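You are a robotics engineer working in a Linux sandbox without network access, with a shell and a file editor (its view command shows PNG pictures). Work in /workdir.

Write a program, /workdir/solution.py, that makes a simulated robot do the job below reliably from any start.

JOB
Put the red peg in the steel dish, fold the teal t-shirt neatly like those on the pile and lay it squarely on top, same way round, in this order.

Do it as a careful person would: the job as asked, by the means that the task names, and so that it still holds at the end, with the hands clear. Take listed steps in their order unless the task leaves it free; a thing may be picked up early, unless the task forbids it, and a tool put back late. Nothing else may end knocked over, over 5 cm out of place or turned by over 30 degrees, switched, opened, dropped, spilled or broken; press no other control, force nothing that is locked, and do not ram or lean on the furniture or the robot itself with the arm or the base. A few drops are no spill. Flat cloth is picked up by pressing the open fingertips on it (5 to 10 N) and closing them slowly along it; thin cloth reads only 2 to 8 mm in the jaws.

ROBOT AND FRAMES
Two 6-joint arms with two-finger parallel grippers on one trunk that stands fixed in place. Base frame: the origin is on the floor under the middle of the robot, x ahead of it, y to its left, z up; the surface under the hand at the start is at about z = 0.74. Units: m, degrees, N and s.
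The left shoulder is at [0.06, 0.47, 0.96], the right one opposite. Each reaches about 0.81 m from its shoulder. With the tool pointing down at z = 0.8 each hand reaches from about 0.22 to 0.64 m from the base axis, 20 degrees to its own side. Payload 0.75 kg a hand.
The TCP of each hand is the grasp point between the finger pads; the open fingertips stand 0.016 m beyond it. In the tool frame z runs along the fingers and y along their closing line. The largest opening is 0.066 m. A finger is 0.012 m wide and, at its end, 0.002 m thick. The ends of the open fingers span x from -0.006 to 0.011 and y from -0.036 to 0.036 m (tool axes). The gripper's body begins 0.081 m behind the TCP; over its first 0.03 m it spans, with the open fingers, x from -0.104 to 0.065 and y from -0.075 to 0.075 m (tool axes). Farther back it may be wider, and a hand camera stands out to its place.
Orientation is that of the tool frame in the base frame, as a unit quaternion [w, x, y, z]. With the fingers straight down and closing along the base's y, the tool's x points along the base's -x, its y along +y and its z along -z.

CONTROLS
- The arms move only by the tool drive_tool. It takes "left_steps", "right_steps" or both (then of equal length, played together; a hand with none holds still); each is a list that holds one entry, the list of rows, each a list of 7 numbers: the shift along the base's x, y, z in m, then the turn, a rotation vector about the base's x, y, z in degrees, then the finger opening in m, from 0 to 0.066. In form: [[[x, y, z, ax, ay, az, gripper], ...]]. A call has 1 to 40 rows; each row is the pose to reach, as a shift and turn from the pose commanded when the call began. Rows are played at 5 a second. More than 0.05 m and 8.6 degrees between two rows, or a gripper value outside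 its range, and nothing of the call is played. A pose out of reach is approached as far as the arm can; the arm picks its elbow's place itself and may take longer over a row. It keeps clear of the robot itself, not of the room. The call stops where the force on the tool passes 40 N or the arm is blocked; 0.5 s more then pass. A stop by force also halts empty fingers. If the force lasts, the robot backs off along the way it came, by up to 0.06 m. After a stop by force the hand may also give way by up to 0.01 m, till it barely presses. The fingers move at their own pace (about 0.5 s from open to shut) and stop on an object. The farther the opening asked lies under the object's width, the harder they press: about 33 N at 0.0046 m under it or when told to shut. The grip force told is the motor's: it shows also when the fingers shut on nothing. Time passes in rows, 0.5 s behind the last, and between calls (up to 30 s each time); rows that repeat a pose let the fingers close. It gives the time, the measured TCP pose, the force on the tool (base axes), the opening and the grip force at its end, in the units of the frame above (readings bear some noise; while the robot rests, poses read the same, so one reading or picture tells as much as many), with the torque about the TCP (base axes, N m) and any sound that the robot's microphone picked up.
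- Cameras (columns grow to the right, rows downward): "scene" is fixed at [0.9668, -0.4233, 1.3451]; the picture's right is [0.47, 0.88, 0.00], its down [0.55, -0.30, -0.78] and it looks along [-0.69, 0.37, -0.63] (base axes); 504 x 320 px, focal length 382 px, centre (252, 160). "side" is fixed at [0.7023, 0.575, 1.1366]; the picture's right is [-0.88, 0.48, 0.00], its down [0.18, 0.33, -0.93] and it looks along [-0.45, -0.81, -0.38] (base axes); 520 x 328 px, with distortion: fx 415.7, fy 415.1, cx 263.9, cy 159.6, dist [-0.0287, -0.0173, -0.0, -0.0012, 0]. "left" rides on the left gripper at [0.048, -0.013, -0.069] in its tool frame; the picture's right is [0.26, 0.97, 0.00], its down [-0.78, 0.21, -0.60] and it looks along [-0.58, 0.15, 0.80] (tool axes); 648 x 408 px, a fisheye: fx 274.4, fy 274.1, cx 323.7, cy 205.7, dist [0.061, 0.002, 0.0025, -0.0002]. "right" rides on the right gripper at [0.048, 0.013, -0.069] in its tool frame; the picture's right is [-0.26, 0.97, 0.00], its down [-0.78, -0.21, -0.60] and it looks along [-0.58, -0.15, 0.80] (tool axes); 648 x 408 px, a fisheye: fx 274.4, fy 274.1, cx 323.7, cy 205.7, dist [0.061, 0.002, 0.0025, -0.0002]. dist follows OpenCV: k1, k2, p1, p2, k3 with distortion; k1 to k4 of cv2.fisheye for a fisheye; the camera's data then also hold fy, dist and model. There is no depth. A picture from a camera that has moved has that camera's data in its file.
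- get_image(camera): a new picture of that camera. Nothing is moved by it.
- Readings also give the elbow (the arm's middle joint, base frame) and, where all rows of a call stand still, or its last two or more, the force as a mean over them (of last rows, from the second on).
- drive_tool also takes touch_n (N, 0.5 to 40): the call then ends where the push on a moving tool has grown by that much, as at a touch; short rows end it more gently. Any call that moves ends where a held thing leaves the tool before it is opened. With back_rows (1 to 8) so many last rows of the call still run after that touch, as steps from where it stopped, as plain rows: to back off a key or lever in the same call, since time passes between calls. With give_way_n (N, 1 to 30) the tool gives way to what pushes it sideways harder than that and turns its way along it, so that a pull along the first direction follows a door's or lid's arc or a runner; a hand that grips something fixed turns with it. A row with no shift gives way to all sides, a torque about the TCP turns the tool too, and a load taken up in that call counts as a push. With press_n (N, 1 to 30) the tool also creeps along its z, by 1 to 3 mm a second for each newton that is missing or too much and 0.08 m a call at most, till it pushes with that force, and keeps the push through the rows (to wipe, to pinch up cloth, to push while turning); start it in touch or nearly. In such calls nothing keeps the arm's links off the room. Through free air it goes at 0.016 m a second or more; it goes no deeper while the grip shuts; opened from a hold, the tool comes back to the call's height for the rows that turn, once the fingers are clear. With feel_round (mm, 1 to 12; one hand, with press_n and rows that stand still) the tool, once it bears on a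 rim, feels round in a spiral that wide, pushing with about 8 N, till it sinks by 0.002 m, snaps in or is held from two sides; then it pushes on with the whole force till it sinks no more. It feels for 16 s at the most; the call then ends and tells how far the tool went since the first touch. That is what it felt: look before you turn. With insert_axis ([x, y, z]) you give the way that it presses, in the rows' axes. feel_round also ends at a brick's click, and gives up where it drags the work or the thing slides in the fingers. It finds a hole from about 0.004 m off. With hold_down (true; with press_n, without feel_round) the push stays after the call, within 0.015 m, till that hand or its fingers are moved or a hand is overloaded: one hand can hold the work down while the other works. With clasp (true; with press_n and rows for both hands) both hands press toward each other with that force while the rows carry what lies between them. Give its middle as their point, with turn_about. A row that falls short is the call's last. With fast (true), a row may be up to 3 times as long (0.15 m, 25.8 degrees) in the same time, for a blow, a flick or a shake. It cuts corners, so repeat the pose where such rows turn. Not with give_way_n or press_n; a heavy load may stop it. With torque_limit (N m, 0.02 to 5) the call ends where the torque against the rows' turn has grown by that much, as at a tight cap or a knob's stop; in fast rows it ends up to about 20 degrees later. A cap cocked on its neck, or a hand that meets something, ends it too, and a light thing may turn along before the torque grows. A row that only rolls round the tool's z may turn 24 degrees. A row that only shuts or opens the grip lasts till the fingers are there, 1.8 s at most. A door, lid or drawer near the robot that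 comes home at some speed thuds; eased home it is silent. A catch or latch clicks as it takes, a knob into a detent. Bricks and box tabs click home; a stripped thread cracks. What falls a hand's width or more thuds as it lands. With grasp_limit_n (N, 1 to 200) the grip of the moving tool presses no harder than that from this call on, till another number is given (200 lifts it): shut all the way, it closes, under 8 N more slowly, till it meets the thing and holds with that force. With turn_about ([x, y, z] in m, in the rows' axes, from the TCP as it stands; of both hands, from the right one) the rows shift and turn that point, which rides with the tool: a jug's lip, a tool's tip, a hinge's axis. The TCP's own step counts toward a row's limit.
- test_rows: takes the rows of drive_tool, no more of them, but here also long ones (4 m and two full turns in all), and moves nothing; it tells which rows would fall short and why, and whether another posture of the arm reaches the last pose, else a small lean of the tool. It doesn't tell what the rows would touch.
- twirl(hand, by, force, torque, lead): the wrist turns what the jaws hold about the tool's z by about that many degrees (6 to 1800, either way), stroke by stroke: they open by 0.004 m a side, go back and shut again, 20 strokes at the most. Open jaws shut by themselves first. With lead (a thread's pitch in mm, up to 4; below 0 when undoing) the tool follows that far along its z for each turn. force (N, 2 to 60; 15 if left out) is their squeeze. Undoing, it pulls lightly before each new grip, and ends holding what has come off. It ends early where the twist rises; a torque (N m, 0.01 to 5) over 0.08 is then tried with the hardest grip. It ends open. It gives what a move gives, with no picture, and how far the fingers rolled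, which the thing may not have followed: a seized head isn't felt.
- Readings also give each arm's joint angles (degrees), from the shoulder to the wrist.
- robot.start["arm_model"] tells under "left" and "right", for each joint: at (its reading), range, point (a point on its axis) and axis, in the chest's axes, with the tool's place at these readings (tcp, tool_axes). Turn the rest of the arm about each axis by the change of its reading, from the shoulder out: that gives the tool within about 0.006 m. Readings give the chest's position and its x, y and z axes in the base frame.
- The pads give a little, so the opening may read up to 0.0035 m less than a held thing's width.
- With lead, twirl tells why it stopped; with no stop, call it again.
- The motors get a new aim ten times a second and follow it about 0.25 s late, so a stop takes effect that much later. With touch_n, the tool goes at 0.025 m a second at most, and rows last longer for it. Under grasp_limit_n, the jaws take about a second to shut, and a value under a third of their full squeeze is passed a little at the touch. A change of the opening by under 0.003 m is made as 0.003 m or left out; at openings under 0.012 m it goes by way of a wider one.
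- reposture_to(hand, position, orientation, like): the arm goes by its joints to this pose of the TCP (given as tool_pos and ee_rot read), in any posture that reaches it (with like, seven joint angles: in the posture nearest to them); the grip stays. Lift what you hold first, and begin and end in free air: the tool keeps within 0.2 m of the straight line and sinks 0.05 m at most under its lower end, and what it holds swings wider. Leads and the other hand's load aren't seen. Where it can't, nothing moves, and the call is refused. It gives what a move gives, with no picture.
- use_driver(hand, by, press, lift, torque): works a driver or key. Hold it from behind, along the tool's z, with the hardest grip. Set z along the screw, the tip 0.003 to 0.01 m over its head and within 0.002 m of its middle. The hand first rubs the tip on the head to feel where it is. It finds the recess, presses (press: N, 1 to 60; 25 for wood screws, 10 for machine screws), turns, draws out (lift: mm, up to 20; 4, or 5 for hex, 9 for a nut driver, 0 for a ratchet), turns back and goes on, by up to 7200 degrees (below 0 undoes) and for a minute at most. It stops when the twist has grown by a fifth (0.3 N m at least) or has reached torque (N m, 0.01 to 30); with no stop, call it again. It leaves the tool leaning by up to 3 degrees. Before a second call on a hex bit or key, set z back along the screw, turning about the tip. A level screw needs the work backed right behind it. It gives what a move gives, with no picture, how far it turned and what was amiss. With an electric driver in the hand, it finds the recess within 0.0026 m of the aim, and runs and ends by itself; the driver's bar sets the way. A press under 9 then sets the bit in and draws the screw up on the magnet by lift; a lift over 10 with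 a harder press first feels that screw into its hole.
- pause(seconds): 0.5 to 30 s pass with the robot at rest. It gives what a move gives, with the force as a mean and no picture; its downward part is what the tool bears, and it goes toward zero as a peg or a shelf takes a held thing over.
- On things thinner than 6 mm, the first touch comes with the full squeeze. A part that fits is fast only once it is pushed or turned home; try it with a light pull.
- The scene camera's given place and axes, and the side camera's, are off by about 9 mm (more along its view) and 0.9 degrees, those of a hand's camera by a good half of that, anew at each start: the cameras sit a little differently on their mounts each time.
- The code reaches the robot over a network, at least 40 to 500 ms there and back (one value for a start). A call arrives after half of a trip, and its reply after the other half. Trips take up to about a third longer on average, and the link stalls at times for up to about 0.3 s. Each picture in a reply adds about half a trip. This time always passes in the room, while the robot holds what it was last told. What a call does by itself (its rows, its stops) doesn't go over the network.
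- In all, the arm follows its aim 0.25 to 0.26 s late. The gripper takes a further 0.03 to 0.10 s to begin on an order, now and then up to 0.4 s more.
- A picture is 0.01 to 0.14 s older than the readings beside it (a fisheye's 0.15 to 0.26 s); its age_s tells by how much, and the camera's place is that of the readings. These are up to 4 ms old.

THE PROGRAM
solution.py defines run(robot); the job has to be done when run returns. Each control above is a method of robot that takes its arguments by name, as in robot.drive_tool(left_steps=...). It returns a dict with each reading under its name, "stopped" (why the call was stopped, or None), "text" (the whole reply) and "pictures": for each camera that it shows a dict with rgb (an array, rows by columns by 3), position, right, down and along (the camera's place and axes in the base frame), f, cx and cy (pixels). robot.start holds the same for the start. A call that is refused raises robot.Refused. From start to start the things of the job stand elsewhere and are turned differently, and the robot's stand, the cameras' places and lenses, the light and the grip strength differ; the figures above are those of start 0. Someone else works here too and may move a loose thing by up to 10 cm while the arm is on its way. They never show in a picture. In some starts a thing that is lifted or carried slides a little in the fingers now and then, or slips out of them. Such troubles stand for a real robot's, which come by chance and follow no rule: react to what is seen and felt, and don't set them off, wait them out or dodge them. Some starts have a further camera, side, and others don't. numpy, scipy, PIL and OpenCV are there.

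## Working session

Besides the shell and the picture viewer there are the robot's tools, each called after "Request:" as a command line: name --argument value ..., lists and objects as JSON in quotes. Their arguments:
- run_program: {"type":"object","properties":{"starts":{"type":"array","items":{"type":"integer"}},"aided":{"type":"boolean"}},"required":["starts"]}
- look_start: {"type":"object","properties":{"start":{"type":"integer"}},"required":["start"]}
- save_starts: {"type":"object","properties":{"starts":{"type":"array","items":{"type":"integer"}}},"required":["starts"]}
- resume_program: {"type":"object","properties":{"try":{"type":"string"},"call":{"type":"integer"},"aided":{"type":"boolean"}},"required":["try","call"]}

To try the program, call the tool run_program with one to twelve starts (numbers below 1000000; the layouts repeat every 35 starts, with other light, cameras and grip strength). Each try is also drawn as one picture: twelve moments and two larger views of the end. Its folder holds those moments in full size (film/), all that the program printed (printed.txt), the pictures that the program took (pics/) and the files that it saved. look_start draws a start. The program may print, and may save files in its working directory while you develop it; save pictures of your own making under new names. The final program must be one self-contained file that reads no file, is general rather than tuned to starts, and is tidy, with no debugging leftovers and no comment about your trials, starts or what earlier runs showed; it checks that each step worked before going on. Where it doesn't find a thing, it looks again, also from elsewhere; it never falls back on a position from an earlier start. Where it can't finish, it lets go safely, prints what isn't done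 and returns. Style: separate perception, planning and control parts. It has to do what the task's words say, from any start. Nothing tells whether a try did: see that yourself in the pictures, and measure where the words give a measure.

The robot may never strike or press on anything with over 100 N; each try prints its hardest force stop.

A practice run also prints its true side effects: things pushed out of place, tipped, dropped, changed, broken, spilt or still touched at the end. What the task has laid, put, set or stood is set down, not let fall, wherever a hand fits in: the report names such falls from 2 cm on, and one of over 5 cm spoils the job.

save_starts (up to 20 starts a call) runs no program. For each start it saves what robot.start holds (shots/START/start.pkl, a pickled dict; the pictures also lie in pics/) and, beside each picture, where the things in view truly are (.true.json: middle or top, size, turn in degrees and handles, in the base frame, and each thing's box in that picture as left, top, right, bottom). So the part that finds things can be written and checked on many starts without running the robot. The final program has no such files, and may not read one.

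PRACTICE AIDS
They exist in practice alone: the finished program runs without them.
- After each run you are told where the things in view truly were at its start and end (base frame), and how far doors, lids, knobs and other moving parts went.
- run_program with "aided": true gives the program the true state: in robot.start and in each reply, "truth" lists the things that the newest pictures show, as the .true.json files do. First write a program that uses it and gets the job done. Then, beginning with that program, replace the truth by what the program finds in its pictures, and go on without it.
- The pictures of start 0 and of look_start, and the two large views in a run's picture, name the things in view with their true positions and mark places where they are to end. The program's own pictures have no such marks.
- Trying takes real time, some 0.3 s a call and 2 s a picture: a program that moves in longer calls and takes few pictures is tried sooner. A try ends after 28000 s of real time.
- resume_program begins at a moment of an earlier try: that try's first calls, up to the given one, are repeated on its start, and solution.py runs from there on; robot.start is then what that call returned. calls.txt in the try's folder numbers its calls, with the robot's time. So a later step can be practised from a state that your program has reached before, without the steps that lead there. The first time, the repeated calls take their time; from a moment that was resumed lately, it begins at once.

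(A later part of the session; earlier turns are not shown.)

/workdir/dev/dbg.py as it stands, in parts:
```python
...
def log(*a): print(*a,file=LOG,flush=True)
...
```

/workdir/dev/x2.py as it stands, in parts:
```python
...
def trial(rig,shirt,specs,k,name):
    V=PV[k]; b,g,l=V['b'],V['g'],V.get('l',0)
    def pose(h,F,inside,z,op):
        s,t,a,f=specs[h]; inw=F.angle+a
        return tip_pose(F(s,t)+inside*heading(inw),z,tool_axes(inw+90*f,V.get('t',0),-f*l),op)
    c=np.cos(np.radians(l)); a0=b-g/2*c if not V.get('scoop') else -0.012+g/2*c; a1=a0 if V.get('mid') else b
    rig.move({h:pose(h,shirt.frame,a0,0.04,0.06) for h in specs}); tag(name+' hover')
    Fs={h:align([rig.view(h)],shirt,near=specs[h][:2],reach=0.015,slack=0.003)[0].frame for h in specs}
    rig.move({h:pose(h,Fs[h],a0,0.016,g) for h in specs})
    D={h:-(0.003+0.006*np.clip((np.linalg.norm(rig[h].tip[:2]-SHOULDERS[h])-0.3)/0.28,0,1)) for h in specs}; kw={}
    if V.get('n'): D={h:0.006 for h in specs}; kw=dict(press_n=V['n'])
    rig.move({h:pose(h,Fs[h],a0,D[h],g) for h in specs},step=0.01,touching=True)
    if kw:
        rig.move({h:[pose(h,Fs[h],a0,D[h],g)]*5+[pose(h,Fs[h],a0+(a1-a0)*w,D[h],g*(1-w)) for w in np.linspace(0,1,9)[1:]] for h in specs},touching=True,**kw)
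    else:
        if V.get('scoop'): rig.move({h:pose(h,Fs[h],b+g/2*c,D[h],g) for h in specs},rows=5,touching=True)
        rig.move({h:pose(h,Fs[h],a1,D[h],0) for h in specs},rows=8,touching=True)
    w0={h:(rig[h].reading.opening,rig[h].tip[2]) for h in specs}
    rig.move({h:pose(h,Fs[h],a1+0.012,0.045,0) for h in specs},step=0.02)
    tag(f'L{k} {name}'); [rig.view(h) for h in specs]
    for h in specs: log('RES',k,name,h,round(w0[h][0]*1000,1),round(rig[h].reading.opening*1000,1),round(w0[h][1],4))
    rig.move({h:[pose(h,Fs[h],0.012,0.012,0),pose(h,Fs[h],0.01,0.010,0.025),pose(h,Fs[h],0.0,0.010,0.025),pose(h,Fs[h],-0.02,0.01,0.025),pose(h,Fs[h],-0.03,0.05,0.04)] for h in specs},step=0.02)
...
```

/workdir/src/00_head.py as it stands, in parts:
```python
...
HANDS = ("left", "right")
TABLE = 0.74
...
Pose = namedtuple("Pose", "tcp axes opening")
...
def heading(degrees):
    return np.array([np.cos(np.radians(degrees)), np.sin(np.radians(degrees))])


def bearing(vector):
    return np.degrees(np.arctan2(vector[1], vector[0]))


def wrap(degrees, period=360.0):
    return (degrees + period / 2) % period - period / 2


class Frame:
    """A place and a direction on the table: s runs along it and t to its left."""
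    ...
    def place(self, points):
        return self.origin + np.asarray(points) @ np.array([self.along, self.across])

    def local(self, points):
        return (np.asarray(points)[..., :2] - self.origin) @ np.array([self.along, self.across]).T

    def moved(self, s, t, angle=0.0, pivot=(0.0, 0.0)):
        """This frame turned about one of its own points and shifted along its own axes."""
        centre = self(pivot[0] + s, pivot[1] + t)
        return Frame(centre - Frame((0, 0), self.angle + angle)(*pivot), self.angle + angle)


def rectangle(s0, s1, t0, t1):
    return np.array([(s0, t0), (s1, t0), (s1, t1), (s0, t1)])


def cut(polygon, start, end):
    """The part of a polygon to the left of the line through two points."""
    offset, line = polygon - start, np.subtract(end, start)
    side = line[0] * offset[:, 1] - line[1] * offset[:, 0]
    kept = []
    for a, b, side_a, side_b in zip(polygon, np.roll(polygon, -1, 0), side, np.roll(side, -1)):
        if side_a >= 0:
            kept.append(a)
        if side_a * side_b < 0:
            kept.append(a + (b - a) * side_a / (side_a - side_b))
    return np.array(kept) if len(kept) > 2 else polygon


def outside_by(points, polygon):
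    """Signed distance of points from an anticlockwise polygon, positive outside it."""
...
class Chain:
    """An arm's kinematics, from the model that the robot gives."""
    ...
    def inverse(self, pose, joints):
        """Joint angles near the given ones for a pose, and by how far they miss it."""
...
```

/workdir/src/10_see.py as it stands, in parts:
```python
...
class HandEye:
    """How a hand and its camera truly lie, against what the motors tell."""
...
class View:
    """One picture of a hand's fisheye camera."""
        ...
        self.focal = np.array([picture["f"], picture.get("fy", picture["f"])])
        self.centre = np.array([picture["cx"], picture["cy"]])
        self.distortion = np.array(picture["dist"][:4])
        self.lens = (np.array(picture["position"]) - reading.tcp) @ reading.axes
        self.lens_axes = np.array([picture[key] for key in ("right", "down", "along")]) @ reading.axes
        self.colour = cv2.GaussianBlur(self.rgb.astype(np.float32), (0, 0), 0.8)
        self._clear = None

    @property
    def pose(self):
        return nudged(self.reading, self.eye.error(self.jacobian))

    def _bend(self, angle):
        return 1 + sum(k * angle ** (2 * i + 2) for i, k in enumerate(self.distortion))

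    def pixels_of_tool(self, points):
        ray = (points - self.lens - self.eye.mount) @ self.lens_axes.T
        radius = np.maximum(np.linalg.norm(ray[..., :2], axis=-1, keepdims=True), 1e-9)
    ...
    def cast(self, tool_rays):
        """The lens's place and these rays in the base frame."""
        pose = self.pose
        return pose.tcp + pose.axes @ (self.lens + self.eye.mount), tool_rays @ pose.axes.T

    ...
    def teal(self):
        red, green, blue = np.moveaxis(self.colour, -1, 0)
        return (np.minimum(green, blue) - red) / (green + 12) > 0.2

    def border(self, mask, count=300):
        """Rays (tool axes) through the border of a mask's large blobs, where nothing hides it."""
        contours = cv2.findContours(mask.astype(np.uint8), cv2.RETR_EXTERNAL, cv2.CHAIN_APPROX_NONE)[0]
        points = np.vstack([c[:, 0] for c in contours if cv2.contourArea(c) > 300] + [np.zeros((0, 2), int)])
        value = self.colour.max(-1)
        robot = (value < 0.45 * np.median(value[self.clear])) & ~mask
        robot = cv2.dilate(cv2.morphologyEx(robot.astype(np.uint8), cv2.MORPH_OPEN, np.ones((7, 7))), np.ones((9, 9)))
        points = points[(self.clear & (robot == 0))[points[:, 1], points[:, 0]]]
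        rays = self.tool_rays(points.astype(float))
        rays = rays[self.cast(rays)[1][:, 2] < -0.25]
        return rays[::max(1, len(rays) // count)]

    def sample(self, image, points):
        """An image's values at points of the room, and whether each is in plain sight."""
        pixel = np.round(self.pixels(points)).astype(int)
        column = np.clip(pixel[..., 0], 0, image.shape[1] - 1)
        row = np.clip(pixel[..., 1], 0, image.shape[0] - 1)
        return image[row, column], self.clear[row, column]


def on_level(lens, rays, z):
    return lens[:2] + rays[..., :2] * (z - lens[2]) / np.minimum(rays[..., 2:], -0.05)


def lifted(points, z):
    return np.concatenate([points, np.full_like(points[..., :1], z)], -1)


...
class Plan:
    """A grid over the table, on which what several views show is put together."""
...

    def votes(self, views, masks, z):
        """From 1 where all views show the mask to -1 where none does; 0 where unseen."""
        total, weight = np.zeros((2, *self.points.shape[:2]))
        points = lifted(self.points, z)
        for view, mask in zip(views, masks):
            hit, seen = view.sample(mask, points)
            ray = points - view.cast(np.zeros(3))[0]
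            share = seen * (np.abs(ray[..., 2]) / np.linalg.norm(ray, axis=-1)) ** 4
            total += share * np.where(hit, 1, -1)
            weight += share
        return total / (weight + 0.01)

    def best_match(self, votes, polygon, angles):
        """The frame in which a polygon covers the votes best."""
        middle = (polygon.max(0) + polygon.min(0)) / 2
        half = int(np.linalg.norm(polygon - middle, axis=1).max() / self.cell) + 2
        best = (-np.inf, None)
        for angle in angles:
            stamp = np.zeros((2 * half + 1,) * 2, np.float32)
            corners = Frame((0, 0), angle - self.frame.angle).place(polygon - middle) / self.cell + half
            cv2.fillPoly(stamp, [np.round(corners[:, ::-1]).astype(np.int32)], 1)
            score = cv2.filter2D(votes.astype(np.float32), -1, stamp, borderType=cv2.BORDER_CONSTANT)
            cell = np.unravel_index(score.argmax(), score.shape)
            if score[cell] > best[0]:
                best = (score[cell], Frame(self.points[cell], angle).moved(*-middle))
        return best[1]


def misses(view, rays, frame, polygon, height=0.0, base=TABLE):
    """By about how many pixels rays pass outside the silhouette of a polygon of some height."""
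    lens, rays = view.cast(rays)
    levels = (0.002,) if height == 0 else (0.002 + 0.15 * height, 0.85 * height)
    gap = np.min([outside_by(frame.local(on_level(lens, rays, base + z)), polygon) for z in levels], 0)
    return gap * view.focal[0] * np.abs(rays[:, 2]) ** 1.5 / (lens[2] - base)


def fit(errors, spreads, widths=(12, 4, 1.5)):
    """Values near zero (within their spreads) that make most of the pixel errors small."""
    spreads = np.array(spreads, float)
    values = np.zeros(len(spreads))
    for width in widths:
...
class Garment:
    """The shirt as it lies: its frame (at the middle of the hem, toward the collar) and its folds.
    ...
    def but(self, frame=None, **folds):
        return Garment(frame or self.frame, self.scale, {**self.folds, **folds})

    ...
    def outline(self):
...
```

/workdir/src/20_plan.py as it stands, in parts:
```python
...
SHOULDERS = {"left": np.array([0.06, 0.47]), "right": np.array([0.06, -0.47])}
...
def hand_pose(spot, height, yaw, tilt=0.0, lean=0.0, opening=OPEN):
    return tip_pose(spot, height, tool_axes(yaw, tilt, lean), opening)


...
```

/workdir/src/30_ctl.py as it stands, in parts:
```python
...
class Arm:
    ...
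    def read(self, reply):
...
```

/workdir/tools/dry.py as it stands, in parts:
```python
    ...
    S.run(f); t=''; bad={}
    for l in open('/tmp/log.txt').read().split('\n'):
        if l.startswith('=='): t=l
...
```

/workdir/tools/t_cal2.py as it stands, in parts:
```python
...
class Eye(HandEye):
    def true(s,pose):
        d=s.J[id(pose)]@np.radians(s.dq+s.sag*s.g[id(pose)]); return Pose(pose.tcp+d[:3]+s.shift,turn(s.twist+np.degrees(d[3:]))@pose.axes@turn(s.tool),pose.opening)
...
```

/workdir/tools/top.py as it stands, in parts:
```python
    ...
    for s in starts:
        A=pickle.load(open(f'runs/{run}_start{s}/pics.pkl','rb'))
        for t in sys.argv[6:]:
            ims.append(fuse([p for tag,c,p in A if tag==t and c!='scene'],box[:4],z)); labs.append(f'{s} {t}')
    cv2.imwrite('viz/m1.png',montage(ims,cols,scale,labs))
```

```bash
cd /workdir && cat > tools/pinchres.py <<'E'
import sys,pickle,glob,re; sys.path.insert(0,'tools')
from geo import *
run=sys.argv[1]; R={}; C={}
for d in sorted(glob.glob(f'runs/{run}_start*')):
    s=d.split('start')[1]; A=pickle.load(open(d+'/pics.pkl','rb')); halt=0
    for l in open(d+'/log.txt'):
        if 'hover' in l: halt=0
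        if '!! False' in l: halt=1
        if l.startswith('RES'):
            _,k,name,h,w0,w1,z=l.split(); R.setdefault(int(k),[]).append(f"{name[0]}{name[-1]}{h[0]}:{w1}{'!' if halt else ''}")
            p=[p for t,c,p in A if t==f'L{k} {name}' and c==h][0]; im=p['rgb'][50:230,240:420,::-1].copy()
            im=cv2.resize((255*(im/max(60,np.percentile(im,97)*1.1)).clip(0,1)**0.8).astype(np.uint8),(120,120),interpolation=cv2.INTER_AREA)
            cv2.putText(im,f"v{k} {s}{name[0]}{name[-1]}{h[0]} {w1}{'!' if halt else ''}",(1,11),0,0.4,(0,255,255),1); C.setdefault(int(k),[]).append((name[0],h,im))
for k in sorted(R): print(k,' '.join(sorted(R[k])))
n=max(map(len,C.values()))
cv2.imwrite('viz/m1.png',np.vstack([np.hstack([c[2] for c in sorted(C[k],key=lambda c:c[:2])]+[np.zeros((120,120,3),np.uint8)]*(n-len(C[k]))) for k in sorted(C)]))
E
python3 tools/pinchres.py 010; grep -h -B3 '!! False' runs/010_start{7,1,9}/log.txt | grep -E "==|False" | cut -c1-110
```

```text
0 h0l:2.3 h0r:0.0 h2l:3.3 h2r:2.6 h3l:2.6 h3r:2.9 h4l:1.2 h4r:2.5 s0l:0.0 s0r:0.0 s1l:2.0 s1r:2.2 s2l:0.0 s2r:2.6 s4l:2.6 s4r:1.4
1 h0l:1.7 h0r:4.3 h1l:2.0 h1r:4.3 h3l:2.2 h3r:4.1 h4l:2.2 h4r:4.5 s0l:5.0 s0r:3.1 s1l:4.3 s1r:3.4 s2l:2.5 s2r:0.0 s3l:2.9 s3r:0.0
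2 h1l:2.3 h1r:4.3 h2l:2.7 h2r:3.4 h4l:3.3 h4r:3.7 s0l:2.6 s0r:0.0 s1l:3.1 s1r:4.3 s2l:2.6 s2r:2.4 s3l:2.9 s3r:2.9 s4l:2.4 s4r:3.4
3 h0l:0.0! h0r:0.0! h2l:3.2 h2r:3.5 h3l:2.2 h3r:5.4 s0l:3.0 s0r:3.3 s1l:2.9 s1r:3.2 s2l:2.8 s2r:2.8 s3l:3.1 s3r:3.4 s4l:3.5 s4r:2.9
4 h0l:2.0! h0r:0.0! h1l:3.6! h1r:2.4! h3l:0.0! h3r:4.3! h4l:2.3 h4r:3.6 s1l:2.2! s1r:4.4! s2l:2.6 s2r:2.2 s3l:2.8 s3r:2.2 s4l:2.6! s4r:2.6!
5 h0l:1.7 h0r:2.6 h1l:2.0 h1r:2.0 h2l:2.4 h2r:2.6 h4l:2.3 h4r:2.6 s0l:3.4 s0r:3.6 s2l:2.6 s2r:2.6 s3l:1.9 s3r:1.6 s4l:1.9 s4r:2.5
6 h0l:0.0! h0r:1.9! h1l:0.0! h1r:2.2! h2l:0.0! h2r:2.5! h3l:0.0! h3r:0.0! s0l:0.0! s0r:0.0! s1l:0.0! s1r:1.8! s3l:2.2! s3r:2.2! s4l:2.2 s4r:4.2
7 h0l:0.0! h0r:0.0! h1l:1.5! h1r:1.5! h2l:0.0 h2r:1.7 h3l:2.5! h3r:0.0! h4l:0.0! h4r:2.4! s1l:2.0! s1r:0.0! s2l:0.0! s2r:2.3! s4l:1.9! s4r:2.6!
8 h0l:3.3 h0r:4.4 h1l:4.2 h1r:2.6 h2l:2.8 h2r:3.1 h3l:2.4 h3r:3.4 h4l:2.2! h4r:0.0! s0l:3.6 s0r:3.4 s2l:2.6 s2r:2.6 s3l:2.3 s3r:3.8
9 h1l:0.0! h1r:2.6! h2l:0.0! h2r:0.0! h3l:0.0! h3r:0.0! h4l:0.0! h4r:0.0! s0l:0.0! s0r:0.0! s1l:3.4! s1r:1.9! s3l:3.5! s3r:2.6! s4l:3.2! s4r:2.2!
  !! False stopped in row 3 (left hand): the force on the tool passed its limit at 40 N (the readings are from
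  !! False stopped in row 4 (left hand): the force on the tool passed its limit at 42 N (the readings are from
  !! False stopped in row 3 (left hand): the force on the tool passed its limit at 40 N (the readings are from
  !! False stopped in row 8 (left hand): the force on the tool passed its limit at 40 N (the readings are from
  !! False stopped in row 3 (left hand): the held thing left the tool; the commanded pose is now the measured 
  !! False stopped in row 3 (left hand): the force on the tool passed its limit at 46 N (the readings are from
  !! False stopped in row 8 (left hand): the force on the tool passed its limit at 54 N (the readings are from
  !! False None ["left hand out of reach, approached as far as the arm can: row 3 (row 3: the arm would meet t
  !! False stopped in row 2 (left hand): the force on the tool passed its limit at 47 N (the readings are from
  !! False stopped in row 3 (left hand): the force on the tool passed its limit at 42 N (the readings are from
  !! False stopped in row 6 (left hand): the force on the tool passed its limit at 40 N (the readings are from
  !! False stopped in row 5 (left hand): the force on the tool passed its limit at 40 N (the readings are from
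  !! False stopped in row 2 (left hand): the force on the tool passed its limit at 40 N (the readings are from
  !! False stopped in row 4 (right hand): the force on the tool passed its limit at 40 N (the readings are fro
  !! False None ["right hand out of reach, approached as far as the arm can: row 7 (row 7: the arm can't take 
  !! False None ["right hand out of reach, approached as far as the arm can: row 1 (row 1: the arm can't take 
  !! False stopped in row 6 (left hand): the force on the tool passed its limit at 40 N (the readings are from
  !! False stopped in row 4 (left hand): the force on the tool passed its limit at 65 N (the readings are from
  !! False None ["left hand out of reach, approached as far as the arm can: row 6 (row 6: the arm would meet t
  !! False None ["left hand out of reach, approached as far as the arm can: row 1 (row 1: the arm would meet t
  !! False None ["left hand out of reach, approached as far as the arm can: row 2 (row 2: the arm would meet t
  !! False None ["left hand out of reach, approached as far as the arm can: row 1 (row 1: the arm would meet t
  !! False None ["left hand out of reach, approached as far as the arm can: row 1 (row 1: the arm would meet t
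  !! False None ["left hand out of reach, approached as far as the arm can: row 1 (row 1: the arm would meet t
  !! False stopped in row 3 (right hand): the force on the tool passed its limit at 57 N (the readings are fro
```

View /workdir/viz/m1.png

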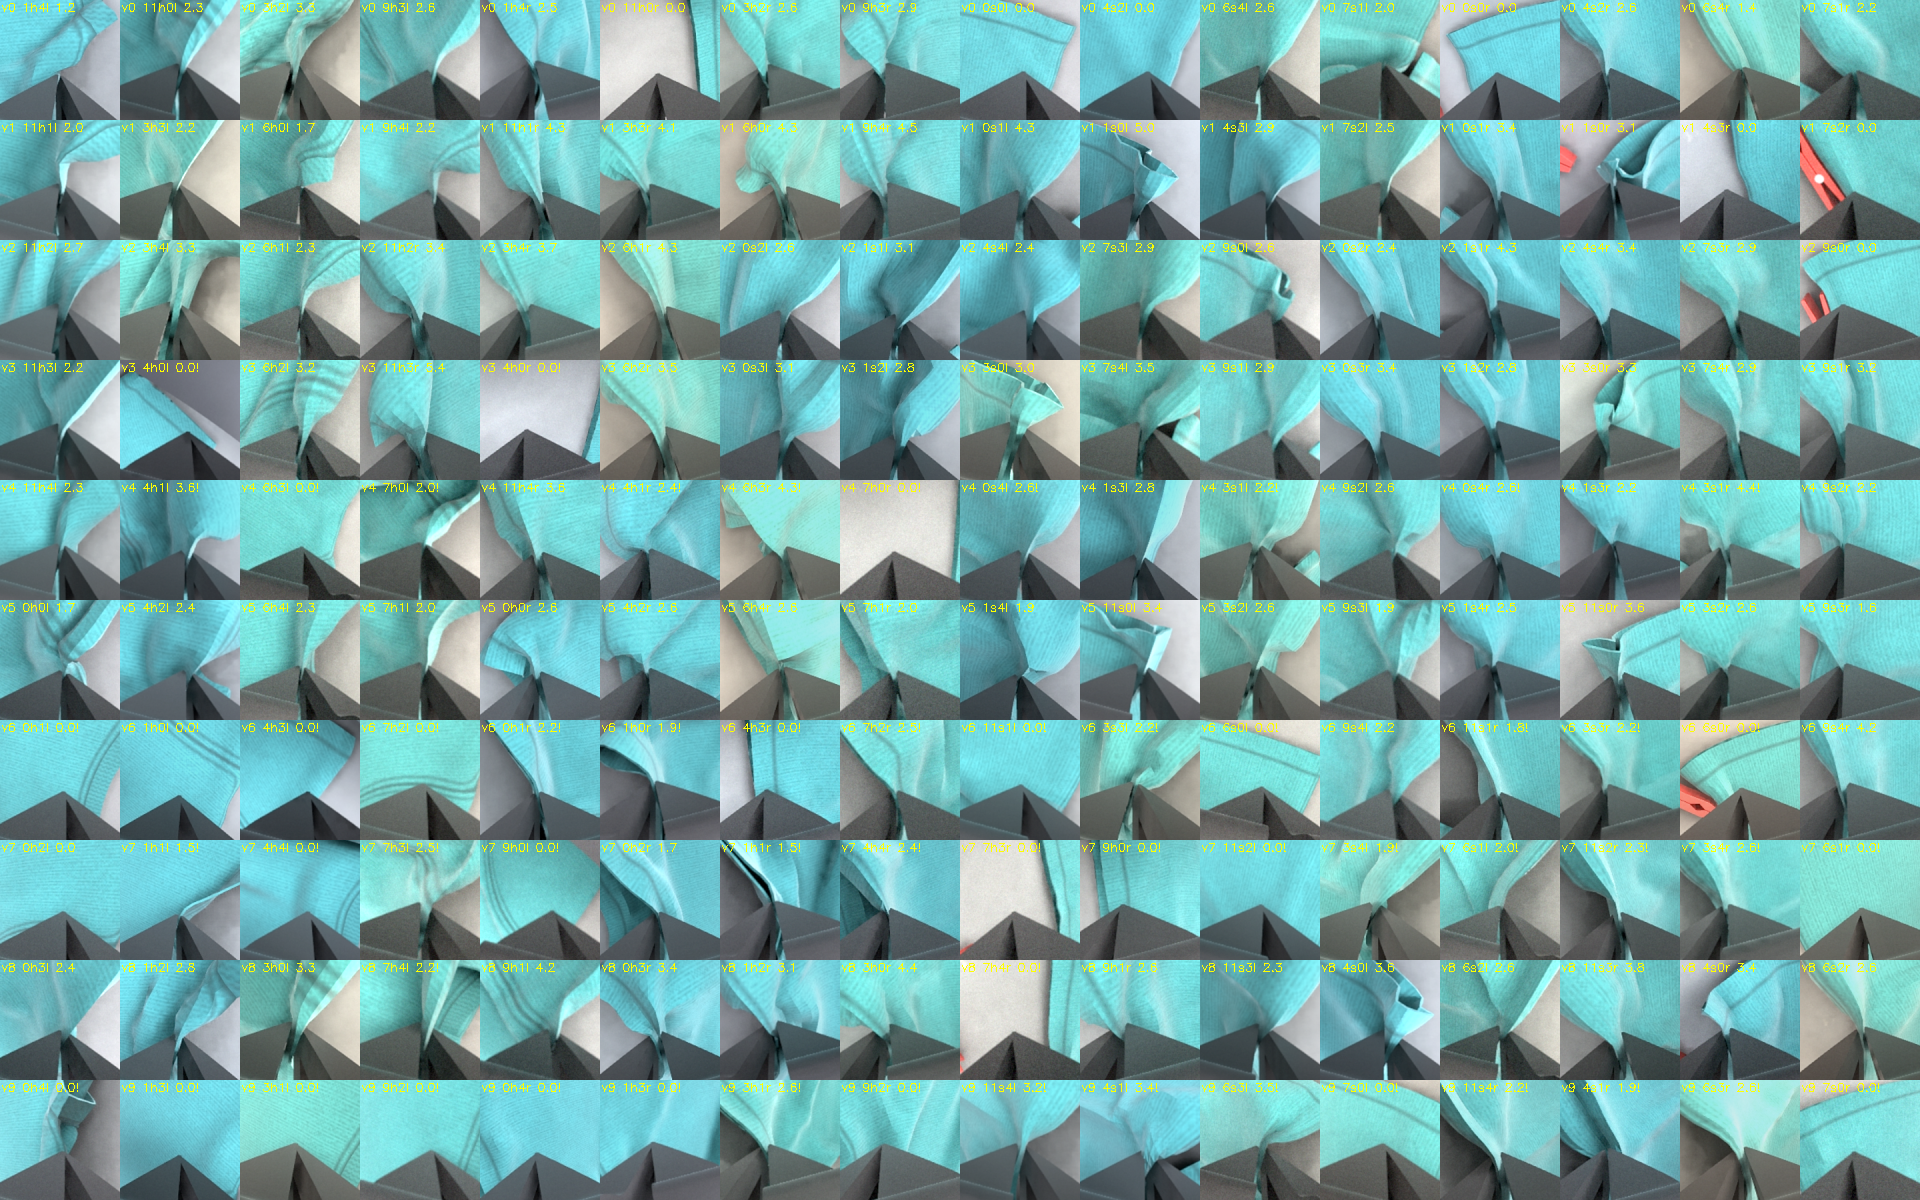

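```bash
cd /workdir && for s in 0 6; do grep -B9 -A8 "== L2 " runs/010_start$s/log.txt | grep -v -E "truth|stops so far" | cut -c1-230; done; python3 tools/top.py 010 0,3,6,7,9,11,4,1 4 0.9 0.15,0.68,-0.56,-0.03,0.765 cal
```

```text
t=62.3 left tip [0.399 0.162 0.758] err [-1.  1.  2.] dR [-0.1 -0.2 -0.8] F [-0.5 -0.4  5.2] w 0.0451
t=62.3 right tip [ 0.397 -0.154  0.759] err [-1. -0.  3.] dR [ 0.  -0.7  0.4] F [-1.1 -1.8  5.5] w 0.0449
t=63.5 left tip [0.398 0.162 0.746] err [-2.  1.  0.] dR [ 0.2 -0.1 -0.2] F [-1.1  2.5  5.4] w 0.0451
t=63.5 right tip [ 0.393 -0.155  0.745] err [-5. -1. -1.] dR [-0.4  0.3  0.5] F [-6.  -5.1  5.5] w 0.0449
t=67.0 left tip [0.408 0.134 0.741] err [ 8. -4. -5.] dR [-0.8 -1.1  0.7] F [-8.9 12.  11. ] w 0.0029
t=67.0 right tip [ 0.403 -0.13   0.741] err [ 5.  1. -5.] dR [ 0.6 -0.7 -1.1] F [ -8.  -11.4  12.7] w 0.0026
t=68.6 left tip [0.403 0.123 0.769] err [  4.  -3. -16.] dR [-0.2 -0.3  0.7] F [ 0.2  0.6 -8.8] w 0.0026
t=68.6 right tip [ 0.399 -0.118  0.77 ] err [  2.   1. -15.] dR [-0.1  0.  -0.8] F [-3.1 -3.5 -8.6] w 0.0024
== L2 side2
RES 2 side2 left 2.9 2.6 0.7413
RES 2 side2 right 2.6 2.4 0.7411
t=72.8 left tip [0.398 0.203 0.784] err [-2.  4. -6.] dR [ 0.3  0.8 -0.6] F [10.3 -9.6 -7.6] w 0.0396
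t=72.8 right tip [ 0.396 -0.194  0.783] err [-2. -2. -7.] dR [-0.3  0.7  0.2] F [10.7 11.  -6.9] w 0.0406
t=74.2 left tip [0.351 0.156 0.779] err [ 1. -1. -1.] dR [-0.3 -0.8  0.6] F [ 10.1 -10.1  -3.8] w 0.0595
t=74.2 right tip [ 0.35  -0.152  0.779] err [ 1. -0. -1.] dR [ 0.1 -0.5 -0.4] F [12.  13.8 -5.3] w 0.06
t=107.5 left tip [0.397 0.273 0.754] err [ 1. -1. -2.] dR [ 0.3 -0.1  0.1] F [13.3 -8.3 -7.9] w 0.0447
t=107.5 right tip [ 0.444 -0.149  0.752] err [-4.  1. -4.] dR [0.7 0.2 0.1] F [3.3 3.6 6.3] w 0.0455
t=108.4 left tip [0.393 0.273 0.746] err [-3. -1. -0.] dR [-0.1 -0.  -0.1] F [ 2.9 -2.6  5.6] w 0.0447
t=108.4 right tip [ 0.444 -0.151  0.742] err [-4. -2. -4.] dR [0.2 0.9 0.2] F [-16.  -11.2   5.8] w 0.0455
t=111.7 left tip [0.398 0.249 0.742] err [ 6. -3. -4.] dR [-0.7 -0.9  0.5] F [-10.1  10.9  12.8] w 0.0038
t=111.7 right tip [ 0.458 -0.123  0.742] err [ 5.  5. -4.] dR [ 0.8 -0.6 -0.6] F [-14.5 -15.   13.6] w 0.0046
t=113.0 left tip [0.393 0.238 0.775] err [  4.  -2. -10.] dR [-0.   0.1  0.3] F [-2.5  2.  -9.8] w 0.0023
t=113.0 right tip [ 0.455 -0.113  0.766] err [ -0.   3. -19.] dR [-0.2  0.7 -0.5] F [-1.6 -3.  -8.6] w 0.0043
== L2 hem1
RES 2 hem1 left 3.8 2.3 0.7424
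RES 2 hem1 right 4.6 4.3 0.7417
t=116.0 left tip [0.397 0.312 0.783] err [-6.  0. -7.] dR [-0.   0.6 -0.3] F [ 6.  -3.1 -9.5] w 0.0403
t=116.0 right tip [ 0.439 -0.188  0.783] err [-2. -2. -7.] dR [-0.   0.5  0.3] F [13.8  9.8 -6.8] w 0.0397
t=117.7 left tip [0.581 0.232 0.771] err [ 1.  1. -9.] dR [-1.1  0.3 -0.2] F [-25.   10.9   2. ] w 0.0603
t=117.7 right tip [ 0.338 -0.106  0.779] err [ 1.  2. -1.] dR [ 0.2 -0.6 -0.5] F [11.7 15.2 -5.5] w 0.0606
```

View /workdir/viz/m1.png

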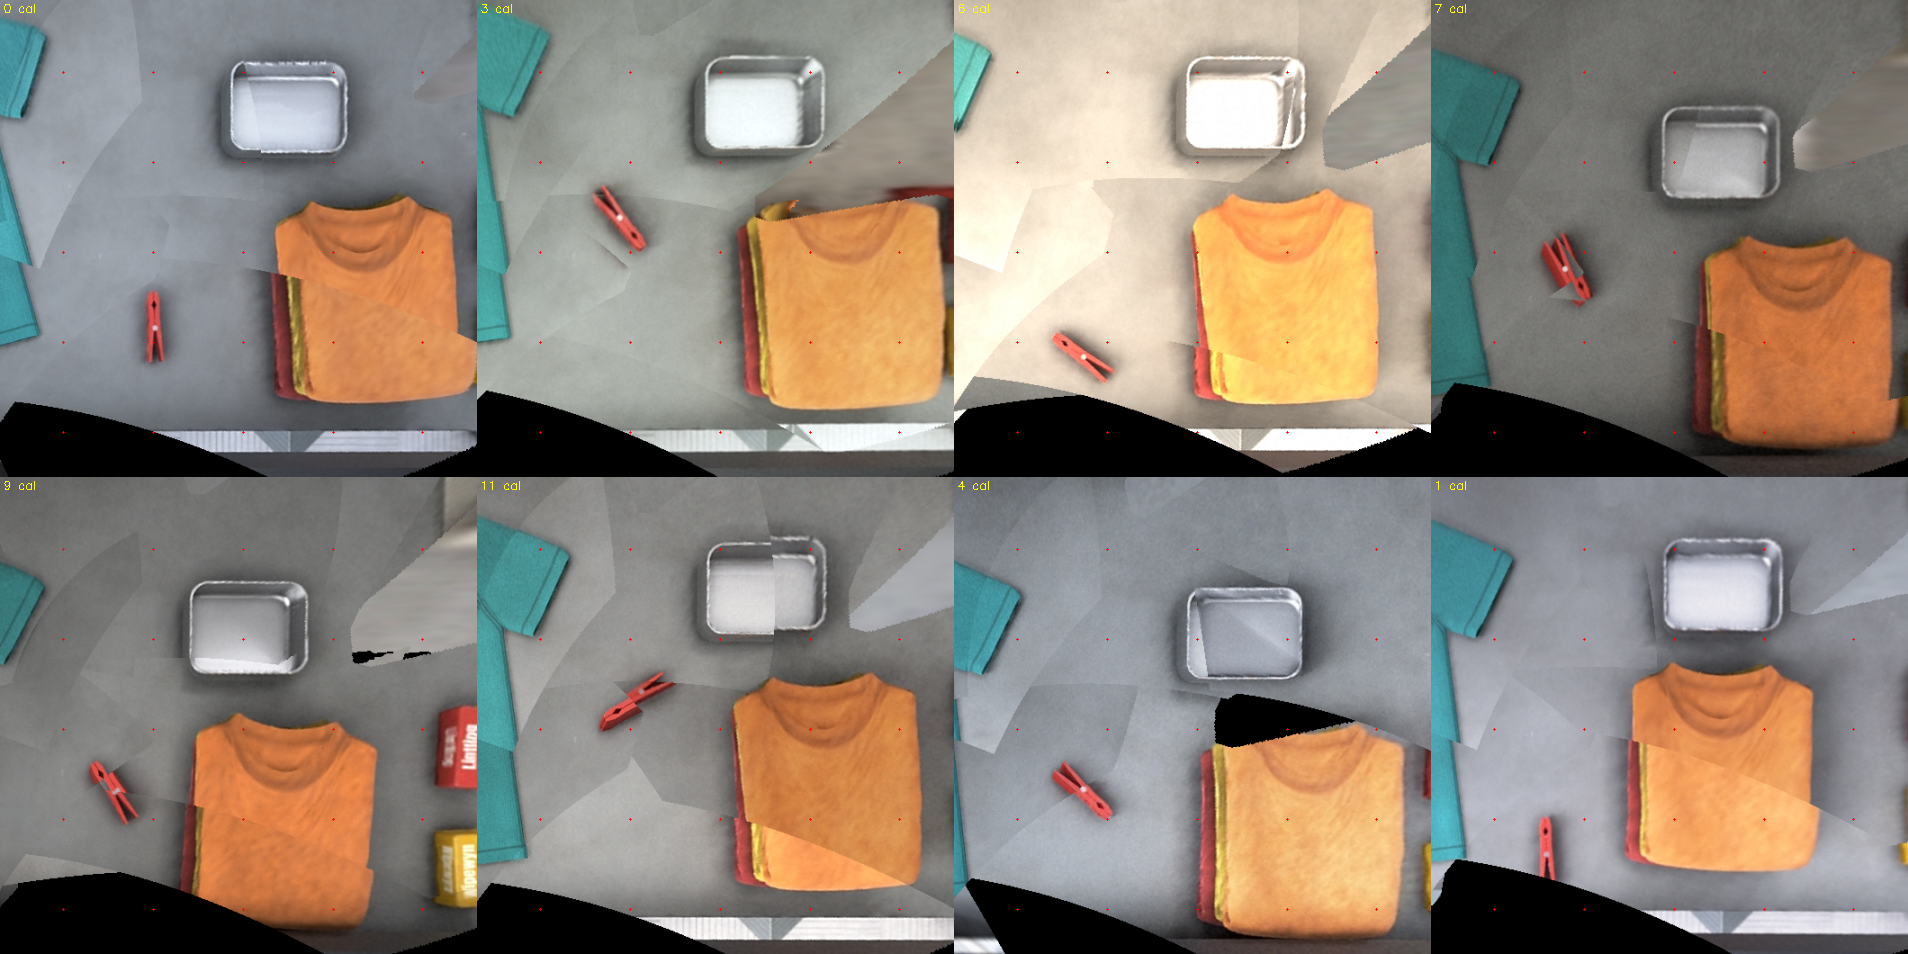

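```bash
cd /workdir && cat tools/load.py tools/geo.py | head -50; python3 - <<'E'
s=open('src/10_see.py').read()
s=s.replace('''        return (np.minimum(green, blue) - red) / (green + 12) > 0.2
''','''        return (np.minimum(green, blue) - red) / (green + 12) > 0.2

    def red(self):
        red, green, blue = np.moveaxis(self.colour, -1, 0)
        return (red - np.maximum(green, blue) > 0.26 * (red + 12)) & (green - blue < 0.3 * (red - blue))

    def warm(self):
        red, _, blue = np.moveaxis(self.colour, -1, 0)
        return red - blue > 0.33 * (red + 12)

    def glints(self):
        """How far each pixel is on a thin, bright and colourless line (0 to 1)."""
        light = np.log(self.colour.mean(-1) + 10)
        ridge = cv2.morphologyEx(light, cv2.MORPH_TOPHAT, cv2.getStructuringElement(cv2.MORPH_ELLIPSE, (11, 11)))
        coloured = cv2.dilate((self.warm() | self.teal()).astype(np.uint8), np.ones((7, 7))) > 0
        return np.where(coloured, 0, np.clip(ridge / 0.15 - 0.3, 0, 1))
''')
a=s.index('    def votes('); b=s.index('def misses(')
s=s[:a]+'''    def votes(self, views, masks, z):
        """From 1 where all views show their mask to -1 where none does; 0 where unseen."""
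        total, weight = np.zeros((2, *self.points.shape[:2]))
        points = lifted(self.points, z)
        for view, mask in zip(views, masks):
            hit, seen = view.sample(mask, points)
            ray = points - view.cast(np.zeros(3))[0]
            share = seen * (np.abs(ray[..., 2]) / np.linalg.norm(ray, axis=-1)) ** 4
            total += share * (2.0 * hit - 1)
            weight += share
        return (total / (weight + 0.01)).astype(np.float32)

    def stamp(self, polygon, angle, line=0.0):
        """A polygon, or its edge as a line so wide, drawn round the middle of a kernel that sums to 1."""
        half = int((np.linalg.norm(polygon, axis=1).max() + line) / self.cell) + 2
        kernel = np.zeros((2 * half + 1,) * 2, np.float32)
        corners = Frame((0, 0), angle - self.frame.angle).place(polygon) / self.cell + half
        corners = [np.round(16 * corners[:, ::-1]).astype(np.int32)]
        if line:
            cv2.polylines(kernel, corners, True, 1, round(line / self.cell), shift=4)
        else:
            cv2.fillPoly(kernel, corners, 1, shift=4)
        return kernel / kernel.sum()

    def best(self, scores_at, angles):
        """The frame with the highest score among all cells and angles, and that score."""
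        best = (None, -np.inf)
        for angle in angles:
            scores = scores_at(angle)
            cell = np.unravel_index(scores.argmax(), scores.shape)
            if scores[cell] > best[1]:
                best = (Frame(self.points[cell], angle), float(scores[cell]))
        return best

    def best_match(self, votes, polygon, angles):
        """The frame in which a polygon covers the votes best."""
        middle = (polygon.max(0) + polygon.min(0)) / 2
        frame, _ = self.best(lambda angle: mean_under(self.stamp(polygon - middle, angle), votes), angles)
        return frame.moved(*-middle)


def mean_under(kernel, grid):
    return cv2.filter2D(grid, -1, kernel, borderType=cv2.BORDER_CONSTANT)


def plan_round(spot, reach, cell):
    return Plan(Frame(spot, 0), (-reach, reach), (-reach, reach), cell)


'''+s[b:]
open('src/10_see.py','w').write(s)
s=open('src/00_head.py').read()
s=s.replace('''def cut(polygon''','''def rounded_rectangle(length, width, radius):
    corners = rectangle(radius - length / 2, length / 2 - radius, radius - width / 2, width / 2 - radius)
    return np.array([corner + radius * heading(180 + 90 * i + angle)
                     for i, corner in enumerate(corners) for angle in range(0, 91, 30)])


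def cut(polygon''')
open('src/00_head.py','w').write(s)
E
cat > src/11_things.py <<'E'
PEG = rectangle(-0.038, 0.038, -0.008, 0.008)
PEG_HEIGHT = 0.016
DISH_RIM = rounded_rectangle(0.127, 0.097, 0.02)
DISH_HEIGHT = 0.027


def find_peg(views, near=None, floor=TABLE):
    """The frame of a thin red thing with nothing warm-coloured round it, or None."""
    plan = Plan(cell=0.003) if near is None else plan_round(near, 0.16, 0.0015)
    z = floor + PEG_HEIGHT / 2
    red = plan.votes(views, [view.red() for view in views], z)
    warm = np.maximum(plan.votes(views, [view.warm() for view in views], z) + 0.3, 0)
    frame, score = plan.best(lambda angle: mean_under(plan.stamp(PEG, angle), red)
                             - 1.5 * mean_under(plan.stamp(PEG * [1.5, 3.0], angle, 0.006), warm), range(0, 180, 10))
    if score < 0.1:
        return None
    points = plan.points[(red > -0.2) & (outside_by(frame.local(plan.points).reshape(-1, 2), PEG) < 0.012)
                         .reshape(red.shape)]
    frame = Frame(points.mean(0), bearing(np.linalg.svd(points - points.mean(0), full_matrices=False)[2][0]))
    low, high = np.percentile(frame.local(points), (2, 98), axis=0)
    return frame.moved(*(low + high) / 2)


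def find_dish(views, near=None):
    """The frame of the steel dish, by its gleaming rim, or None."""
    plan = Plan(cell=0.003) if near is None else plan_round(near, 0.2, 0.0015)
    blur = 0.8 if near is None else 1.2
    rim = cv2.GaussianBlur(plan.votes(views, [view.glints() for view in views], TABLE + DISH_HEIGHT), (0, 0), blur)
    frame, score = plan.best(lambda angle: mean_under(plan.stamp(DISH_RIM, angle, 0.003), rim)
                             - mean_under(plan.stamp(DISH_RIM * 1.3, angle, 0.006), rim), range(0, 180, 4))
    find_dish.score = score
    return frame if score > 0.4 else None


class Pile:
    """The pile's top shirt, as a folded garment, and the level that it offers."""

    def __init__(self, shirt, top):
        self.shirt, self.top = shirt, top


def find_pile(views, scale, known=None):
    """Find the pile and measure its shirts, or find a known pile again; None if it is not seen."""
    masks = [view.warm() for view in views]
    shirt = Garment(None, scale).folded(0.19 * scale, 0.23 * scale) if known is None else known.shirt
    height = 0.06 if known is None else known.top - TABLE
    plan = Plan()
    guess = plan.best_match(plan.votes(views, masks, TABLE + height - 0.01), shirt.outline, range(-180, 180, 4))
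    middle = shirt.outline.mean(0)
    borders = []
    for view, mask in zip(views, masks):
        rays = view.border(mask, 600)
        rays = rays[outside_by(guess.local(on_level(*view.cast(rays), TABLE + height / 2)), shirt.outline) < 0.06]
        borders.append(rays[::max(1, len(rays) // 120)])
    if sum(map(len, borders)) < 40:
        return None

    def adopt(x, frame):
        sized = shirt.folded(shirt.width + x[3], shirt.folded_length + x[4])
        return Pile(sized.but(frame.moved(*x[:3], middle)), TABLE + height + x[5])

    def errors(x, frame):
        pile = adopt(x, frame)
        return np.concatenate([misses(view, rays, pile.shirt.frame, pile.shirt.outline, pile.top - TABLE)
                               for view, rays in zip(views, borders)])

    spreads = [0.03, 0.03, 8] + ([0.01, 0.01, 0.015] if known is None else [0.001] * 3)
    fits = []
    for frame in (guess, guess.moved(0, 0, 180, (shirt.length - shirt.folded_length / 2, 0))):
        x = fit(lambda x: errors(x, frame), spreads, (10, 4))
        fits.append((np.mean(1 / (1 + (errors(x, frame) / 3) ** 2)), adopt(x, frame)))
    quality, pile = max(fits, key=lambda pair: pair[0])
    find_pile.score = [round(f[0], 2) for f in fits]
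    return pile if quality > 0.4 else None

E
python3 - <<'E'
s=open('/workdir/src/10_see.py').read()
s=s.replace('''    @property
    def thickness(self):''','''    def folded(self, width, length):
        """This shirt as it lies when it is folded to a size."""
        return self.but(left=np.full(2, width / 2), right=np.full(2, -width / 2), waist=np.full(2, self.length - length))

    @property
    def width(self):
        return np.mean(self.folds["left"] - self.folds["right"])

    @property
    def folded_length(self):
        return self.length - np.mean(self.folds["waist"])

    @property
    def middle(self):
        """The frame at the middle of the folded shirt."""
        return self.frame.moved(self.length - self.folded_length / 2, np.mean([self.folds["left"], self.folds["right"]]))

    @property
    def thickness(self):''')
s=s.replace("levels = (0.002,) if height == 0 else (0.002 + 0.15 * height, 0.85 * height)","levels = (0.002,) if height == 0 else np.linspace(0.002, height - 0.002, 2 + int(height / 0.02))")
open('/workdir/src/10_see.py','w').write(s)
E
cat > tools/views.py <<'E'
import pickle,glob,json,numpy as np
exec(''.join(open(f).read() for f in sorted(glob.glob('/workdir/src/[0-3]*.py'))))
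def views_of(run,s,tags,hands=HANDS):
    out=[]
    for t,h,p in pickle.load(open(f'/workdir/runs/{run}_start{s}/pics.pkl','rb')):
        if h in hands and t in tags:
            r=p['raw']; e=HandEye(); e.values=r['values']; e.mount=r['mount']; rd=Pose(*r['reading'])
            v=View(p,rd,r['jacobian'],e); v.lens=r['lens']; v.lens_axes=r['lens_axes']; v.tag=t; v.hand=h; out.append(v)
    return out
def things(s):
    T={}
    for f in glob.glob(f'/workdir/shots/{int(s)%35}/pics/*.true.json'):
        for t in json.load(open(f))['things']: T[t['name']]=t
    return T
E
cat > tools/t_things.py <<'E'
import sys,time; sys.path.insert(0,'tools'); from views import *; import views as M
for s in sys.argv[2].split(','):
    V=views_of(sys.argv[1],s,['cal']); T=things(s); R=[v for v in V if v.hand=='right']; t0=time.time()
    def d(f,t,per=180,off=0): return None if f is None else (*((f.origin-t['centre'][:2])*1000).round().astype(int).tolist(),round(float(wrap(f.angle-t['yaw']+off,per))))
    p=find_peg(R); t1=time.time(); di=find_dish(R); t2=time.time(); pl=find_pile(R,1.0); t3=time.time()
    print(s,'peg',d(p,T['red peg']),'dish',d(di,T['steel dish']),round(find_dish.score,2),'pile',pl and (d(pl.shirt.middle,T['folded orange t-shirt'],360,-90),np.round([pl.shirt.width,pl.shirt.folded_length,pl.top],3)),find_pile.score,np.round([t1-t0,t2-t1,t3-t2],1))
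E
python3 tools/t_things.py 010 0,3,6,7,9,11,4,1
```

```text
import glob,pickle,numpy as np
G={}
exec(''.join(open(f).read() for f in sorted(glob.glob('/workdir/src/[0-3]*.py'))),G)
globals().update({k:v for k,v in G.items() if not k.startswith('__')})
def rd(d,h):
    q=d[h+'_ee_rot']; return Pose(np.array(d[h+'_tool_pos'],float),Rotation.from_quat([*q[1:],q[0]]).as_matrix(),d.get(h+'_width',0.066))
def tframe(sh):
    oc=np.array(sh['own_corners'])[:,:2]; hem=(oc[0]+oc[1])/2; return Frame(hem,bearing(np.array(sh['neck'][:2])-hem))
import numpy as np, cv2, json
def load_pic(png):
    d=json.load(open(png[:-4]+'.json'))
    for k in ('position','right','down','along'): d[k]=np.array(d[k],float)
    d['rgb']=cv2.imread(png)[:,:,::-1].copy()
    return d
def project(p,P):
    P=np.asarray(P,float)
    q=P-p['position']
    x,y,z=q@p['right'],q@p['down'],q@p['along']
    fx=p['f']; fy=p.get('fy',fx)
    if p.get('model')=='fisheye':
        r=np.hypot(x,y); th=np.arctan2(r,z); k=p['dist']
        td=th*(1+k[0]*th**2+k[1]*th**4+k[2]*th**6+k[3]*th**8)
        s=td/np.maximum(r,1e-9); u=x*s; v=y*s
    else:
        z=np.where(z>1e-3,z,1e-3)
        u=x/z; v=y/z
        if 'dist' in p:
            k1,k2,p1,p2,k3=p['dist']; r2=np.minimum(u*u+v*v,1.5)
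            s=1+k1*r2+k2*r2**2+k3*r2**3
            u,v=u*s+2*p1*u*v+p2*(r2+2*u*u), v*s+p1*(r2+2*v*v)+2*p2*u*v
    return np.stack([u*fx+p['cx'],v*fy+p['cy']],-1)
def topview(p,z=0.742,x0=0.1,x1=0.85,y0=-0.65,y1=0.55,res=0.001):
    xs=np.arange(x1,x0,-res); ys=np.arange(y1,y0,-res)
    X,Y=np.meshgrid(xs,ys,indexing='ij')
    uv=project(p,np.stack([X,Y,np.full_like(X,z)],-1)).astype(np.float32)
    return cv2.remap(p['rgb'],uv[...,0],uv[...,1],cv2.INTER_CUBIC)
def rays(p,uv):
    uv=np.asarray(uv,float); fx=p['f']; fy=p.get('fy',fx)
    a=(uv[...,0]-p['cx'])/fx; b=(uv[...,1]-p['cy'])/fy
    if p.get('model')=='fisheye':
        td=np.hypot(a,b); th=td.copy(); k=p['dist']
        for _ in range(8): th=td/(1+k[0]*th**2+k[1]*th**4+k[2]*th**6+k[3]*th**8)
        s=np.sin(th)/np.maximum(td,1e-9); d=np.stack([a*s,b*s,np.cos(th)],-1)
    else:
        u,v=a,b
        if 'dist' in p:
            k1,k2,p1,p2,k3=p['dist']
            for _ in range(8):
                r2=u*u+v*v; s=1+k1*r2+k2*r2**2+k3*r2**3
                u,v=(a-2*p1*u*v-p2*(r2+2*u*u))/s,(b-p1*(r2+2*v*v)-2*p2*u*v)/s
0 peg (113, -423, -9) dish (-1, 1, -2) 0.84 pile ((6, -11, 1), array([0.196, 0.221, 0.8  ])) [np.float64(0.59), np.float64(0.58)] [0.4 0.6 1.1]
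3 peg (3, 4, 1) dish (5, 1, 2) 0.65 pile ((-4, -19, -89), array([0.198, 0.217, 0.789])) [np.float64(0.71), np.float64(0.61)] [0.3 0.6 1. ]
6 peg (3, -2, -1) dish (5, -2, -2) 0.79 pile ((5, -3, 0), array([0.183, 0.223, 0.792])) [np.float64(0.77), np.float64(0.74)] [0.3 0.5 0.8]
7 peg (-1, 1, -1) dish (1, 1, -2) 0.85 pile ((0, -7, 1), array([0.188, 0.228, 0.792])) [np.float64(0.7), np.float64(0.63)] [0.4 0.6 0.8]
9 peg (3, -3, 1) dish (1, -4, -2) 0.85 pile ((0, -6, 1), array([0.186, 0.229, 0.789])) [np.float64(0.77), np.float64(0.83)] [0.3 0.6 0.8]
11 peg (-3, 3, 2) dish (-1, 1, 2) 0.73 pile ((-3, -1, 0), array([0.181, 0.227, 0.801])) [np.float64(0.67), np.float64(0.64)] [0.4 0.6 1. ]
4 peg (-6, 1, 1) dish (-5, -2, 2) 0.85 pile ((-7, -7, 0), array([0.186, 0.228, 0.79 ])) [np.float64(0.74), np.float64(0.7)] [0.4 0.6 0.8]
1 peg (163, -482, -5) dish (-1, -2, -2) 0.76 pile ((1, -4, 1), array([0.183, 0.225, 0.79 ])) [np.float64(0.85), np.float64(0.75)] [0.4 0.6 0.9]
```

```bash
cd /workdir && python3 - <<'E'
import sys; sys.path.insert(0,'tools'); from views import *
st=pickle.load(open('shots/0/start.pkl','rb')); K=Chain(st,'right'); np.set_printoptions(precision=3,suppress=True)
print(K.zero,K.limits.tolist()); print(K.points,K.axes,K.tcp,sep='\n')
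q0=np.array(st['right_joint angles'])[Chain.JOINTS]
for h in (0,0.05,0.1,0.15,0.2,0.25,0.3,0.35,0.4):
    ok=[];q=q0
    for r in np.arange(0.36,0.66,0.005):
        q,e=K.inverse(hand_pose(SHOULDERS['right']+r*heading(20),h,0),q)
        if e<0.001: ok.append((round(r,3),q[1:4].round()))
    q=q0; lo=None
    for r in np.arange(0.36,0.05,-0.005):
        q,e=K.inverse(hand_pose(SHOULDERS['right']+r*heading(20),h,0),q)
        if e<0.001: lo=(round(r,3),q[1:5].round())
    print(h,ok[-1] if ok else None,ok[-5] if len(ok)>4 else None,lo)
E
```

```text
[15.29 10.51 80.26 -0.1  89.91 15.18] [[-175.0, 175.0], [-104.0, 70.0], [2.0, 178.0], [-175.0, 175.0], [-105.0, 126.0], [-175.0, 175.0]]
[[ 0.06  -0.47   0.912]
 [ 0.06  -0.47   0.96 ]
 [ 0.169 -0.44   1.244]
 [ 0.362 -0.387  1.241]
 [ 0.458 -0.361  1.24 ]
 [ 0.457 -0.361  1.135]]
[[ 0.     0.     1.   ]
 [-0.264  0.965  0.   ]
 [-0.264  0.965  0.   ]
 [ 0.965  0.264 -0.013]
 [-0.264  0.965 -0.002]
 [-0.011 -0.005 -1.   ]]
[ 0.456 -0.362  1.04 ]
0 (np.float64(0.595), array([70., 30.,  0.])) (np.float64(0.575), array([62., 45.,  0.])) (np.float64(0.065), array([  4., 178.,  -1.,  -2.]))
0.05 (np.float64(0.595), array([67., 26.,  0.])) (np.float64(0.575), array([58., 44.,  0.])) (np.float64(0.055), array([-37., 177.,   0.,  40.]))
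0.1 (np.float64(0.595), array([70., 11.,  0.])) (np.float64(0.575), array([55., 40.,  0.])) (np.float64(0.055), array([-56., 170.,   0.,  66.]))
0.15 (np.float64(0.585), array([65., 11.,  0.])) (np.float64(0.565), array([50., 39.,  0.])) (np.float64(0.055), array([-62., 161.,   0.,  81.]))
0.2 (np.float64(0.57), array([60., 11.,  0.])) (np.float64(0.55), array([45., 39.,  0.])) (np.float64(0.055), array([-63., 152.,   0.,  91.]))
0.25 (np.float64(0.55), array([55., 11.,  0.])) (np.float64(0.53), array([40., 39.,  0.])) (np.float64(0.055), array([-62., 142.,   0., 100.]))
0.3 (np.float64(0.525), array([50., 11.,  0.])) (np.float64(0.505), array([35., 38.,  0.])) (np.float64(0.055), array([-59., 132.,   0., 108.]))
0.35 (np.float64(0.49), array([38., 22.,  0.])) (np.float64(0.47), array([28., 40.,  0.])) (np.float64(0.055), array([-55., 121.,   0., 115.]))
0.4 (np.float64(0.45), array([32., 24.,  0.])) (np.float64(0.43), array([22., 40.,  0.])) (np.float64(0.055), array([-51., 109.,   0., 122.]))
```

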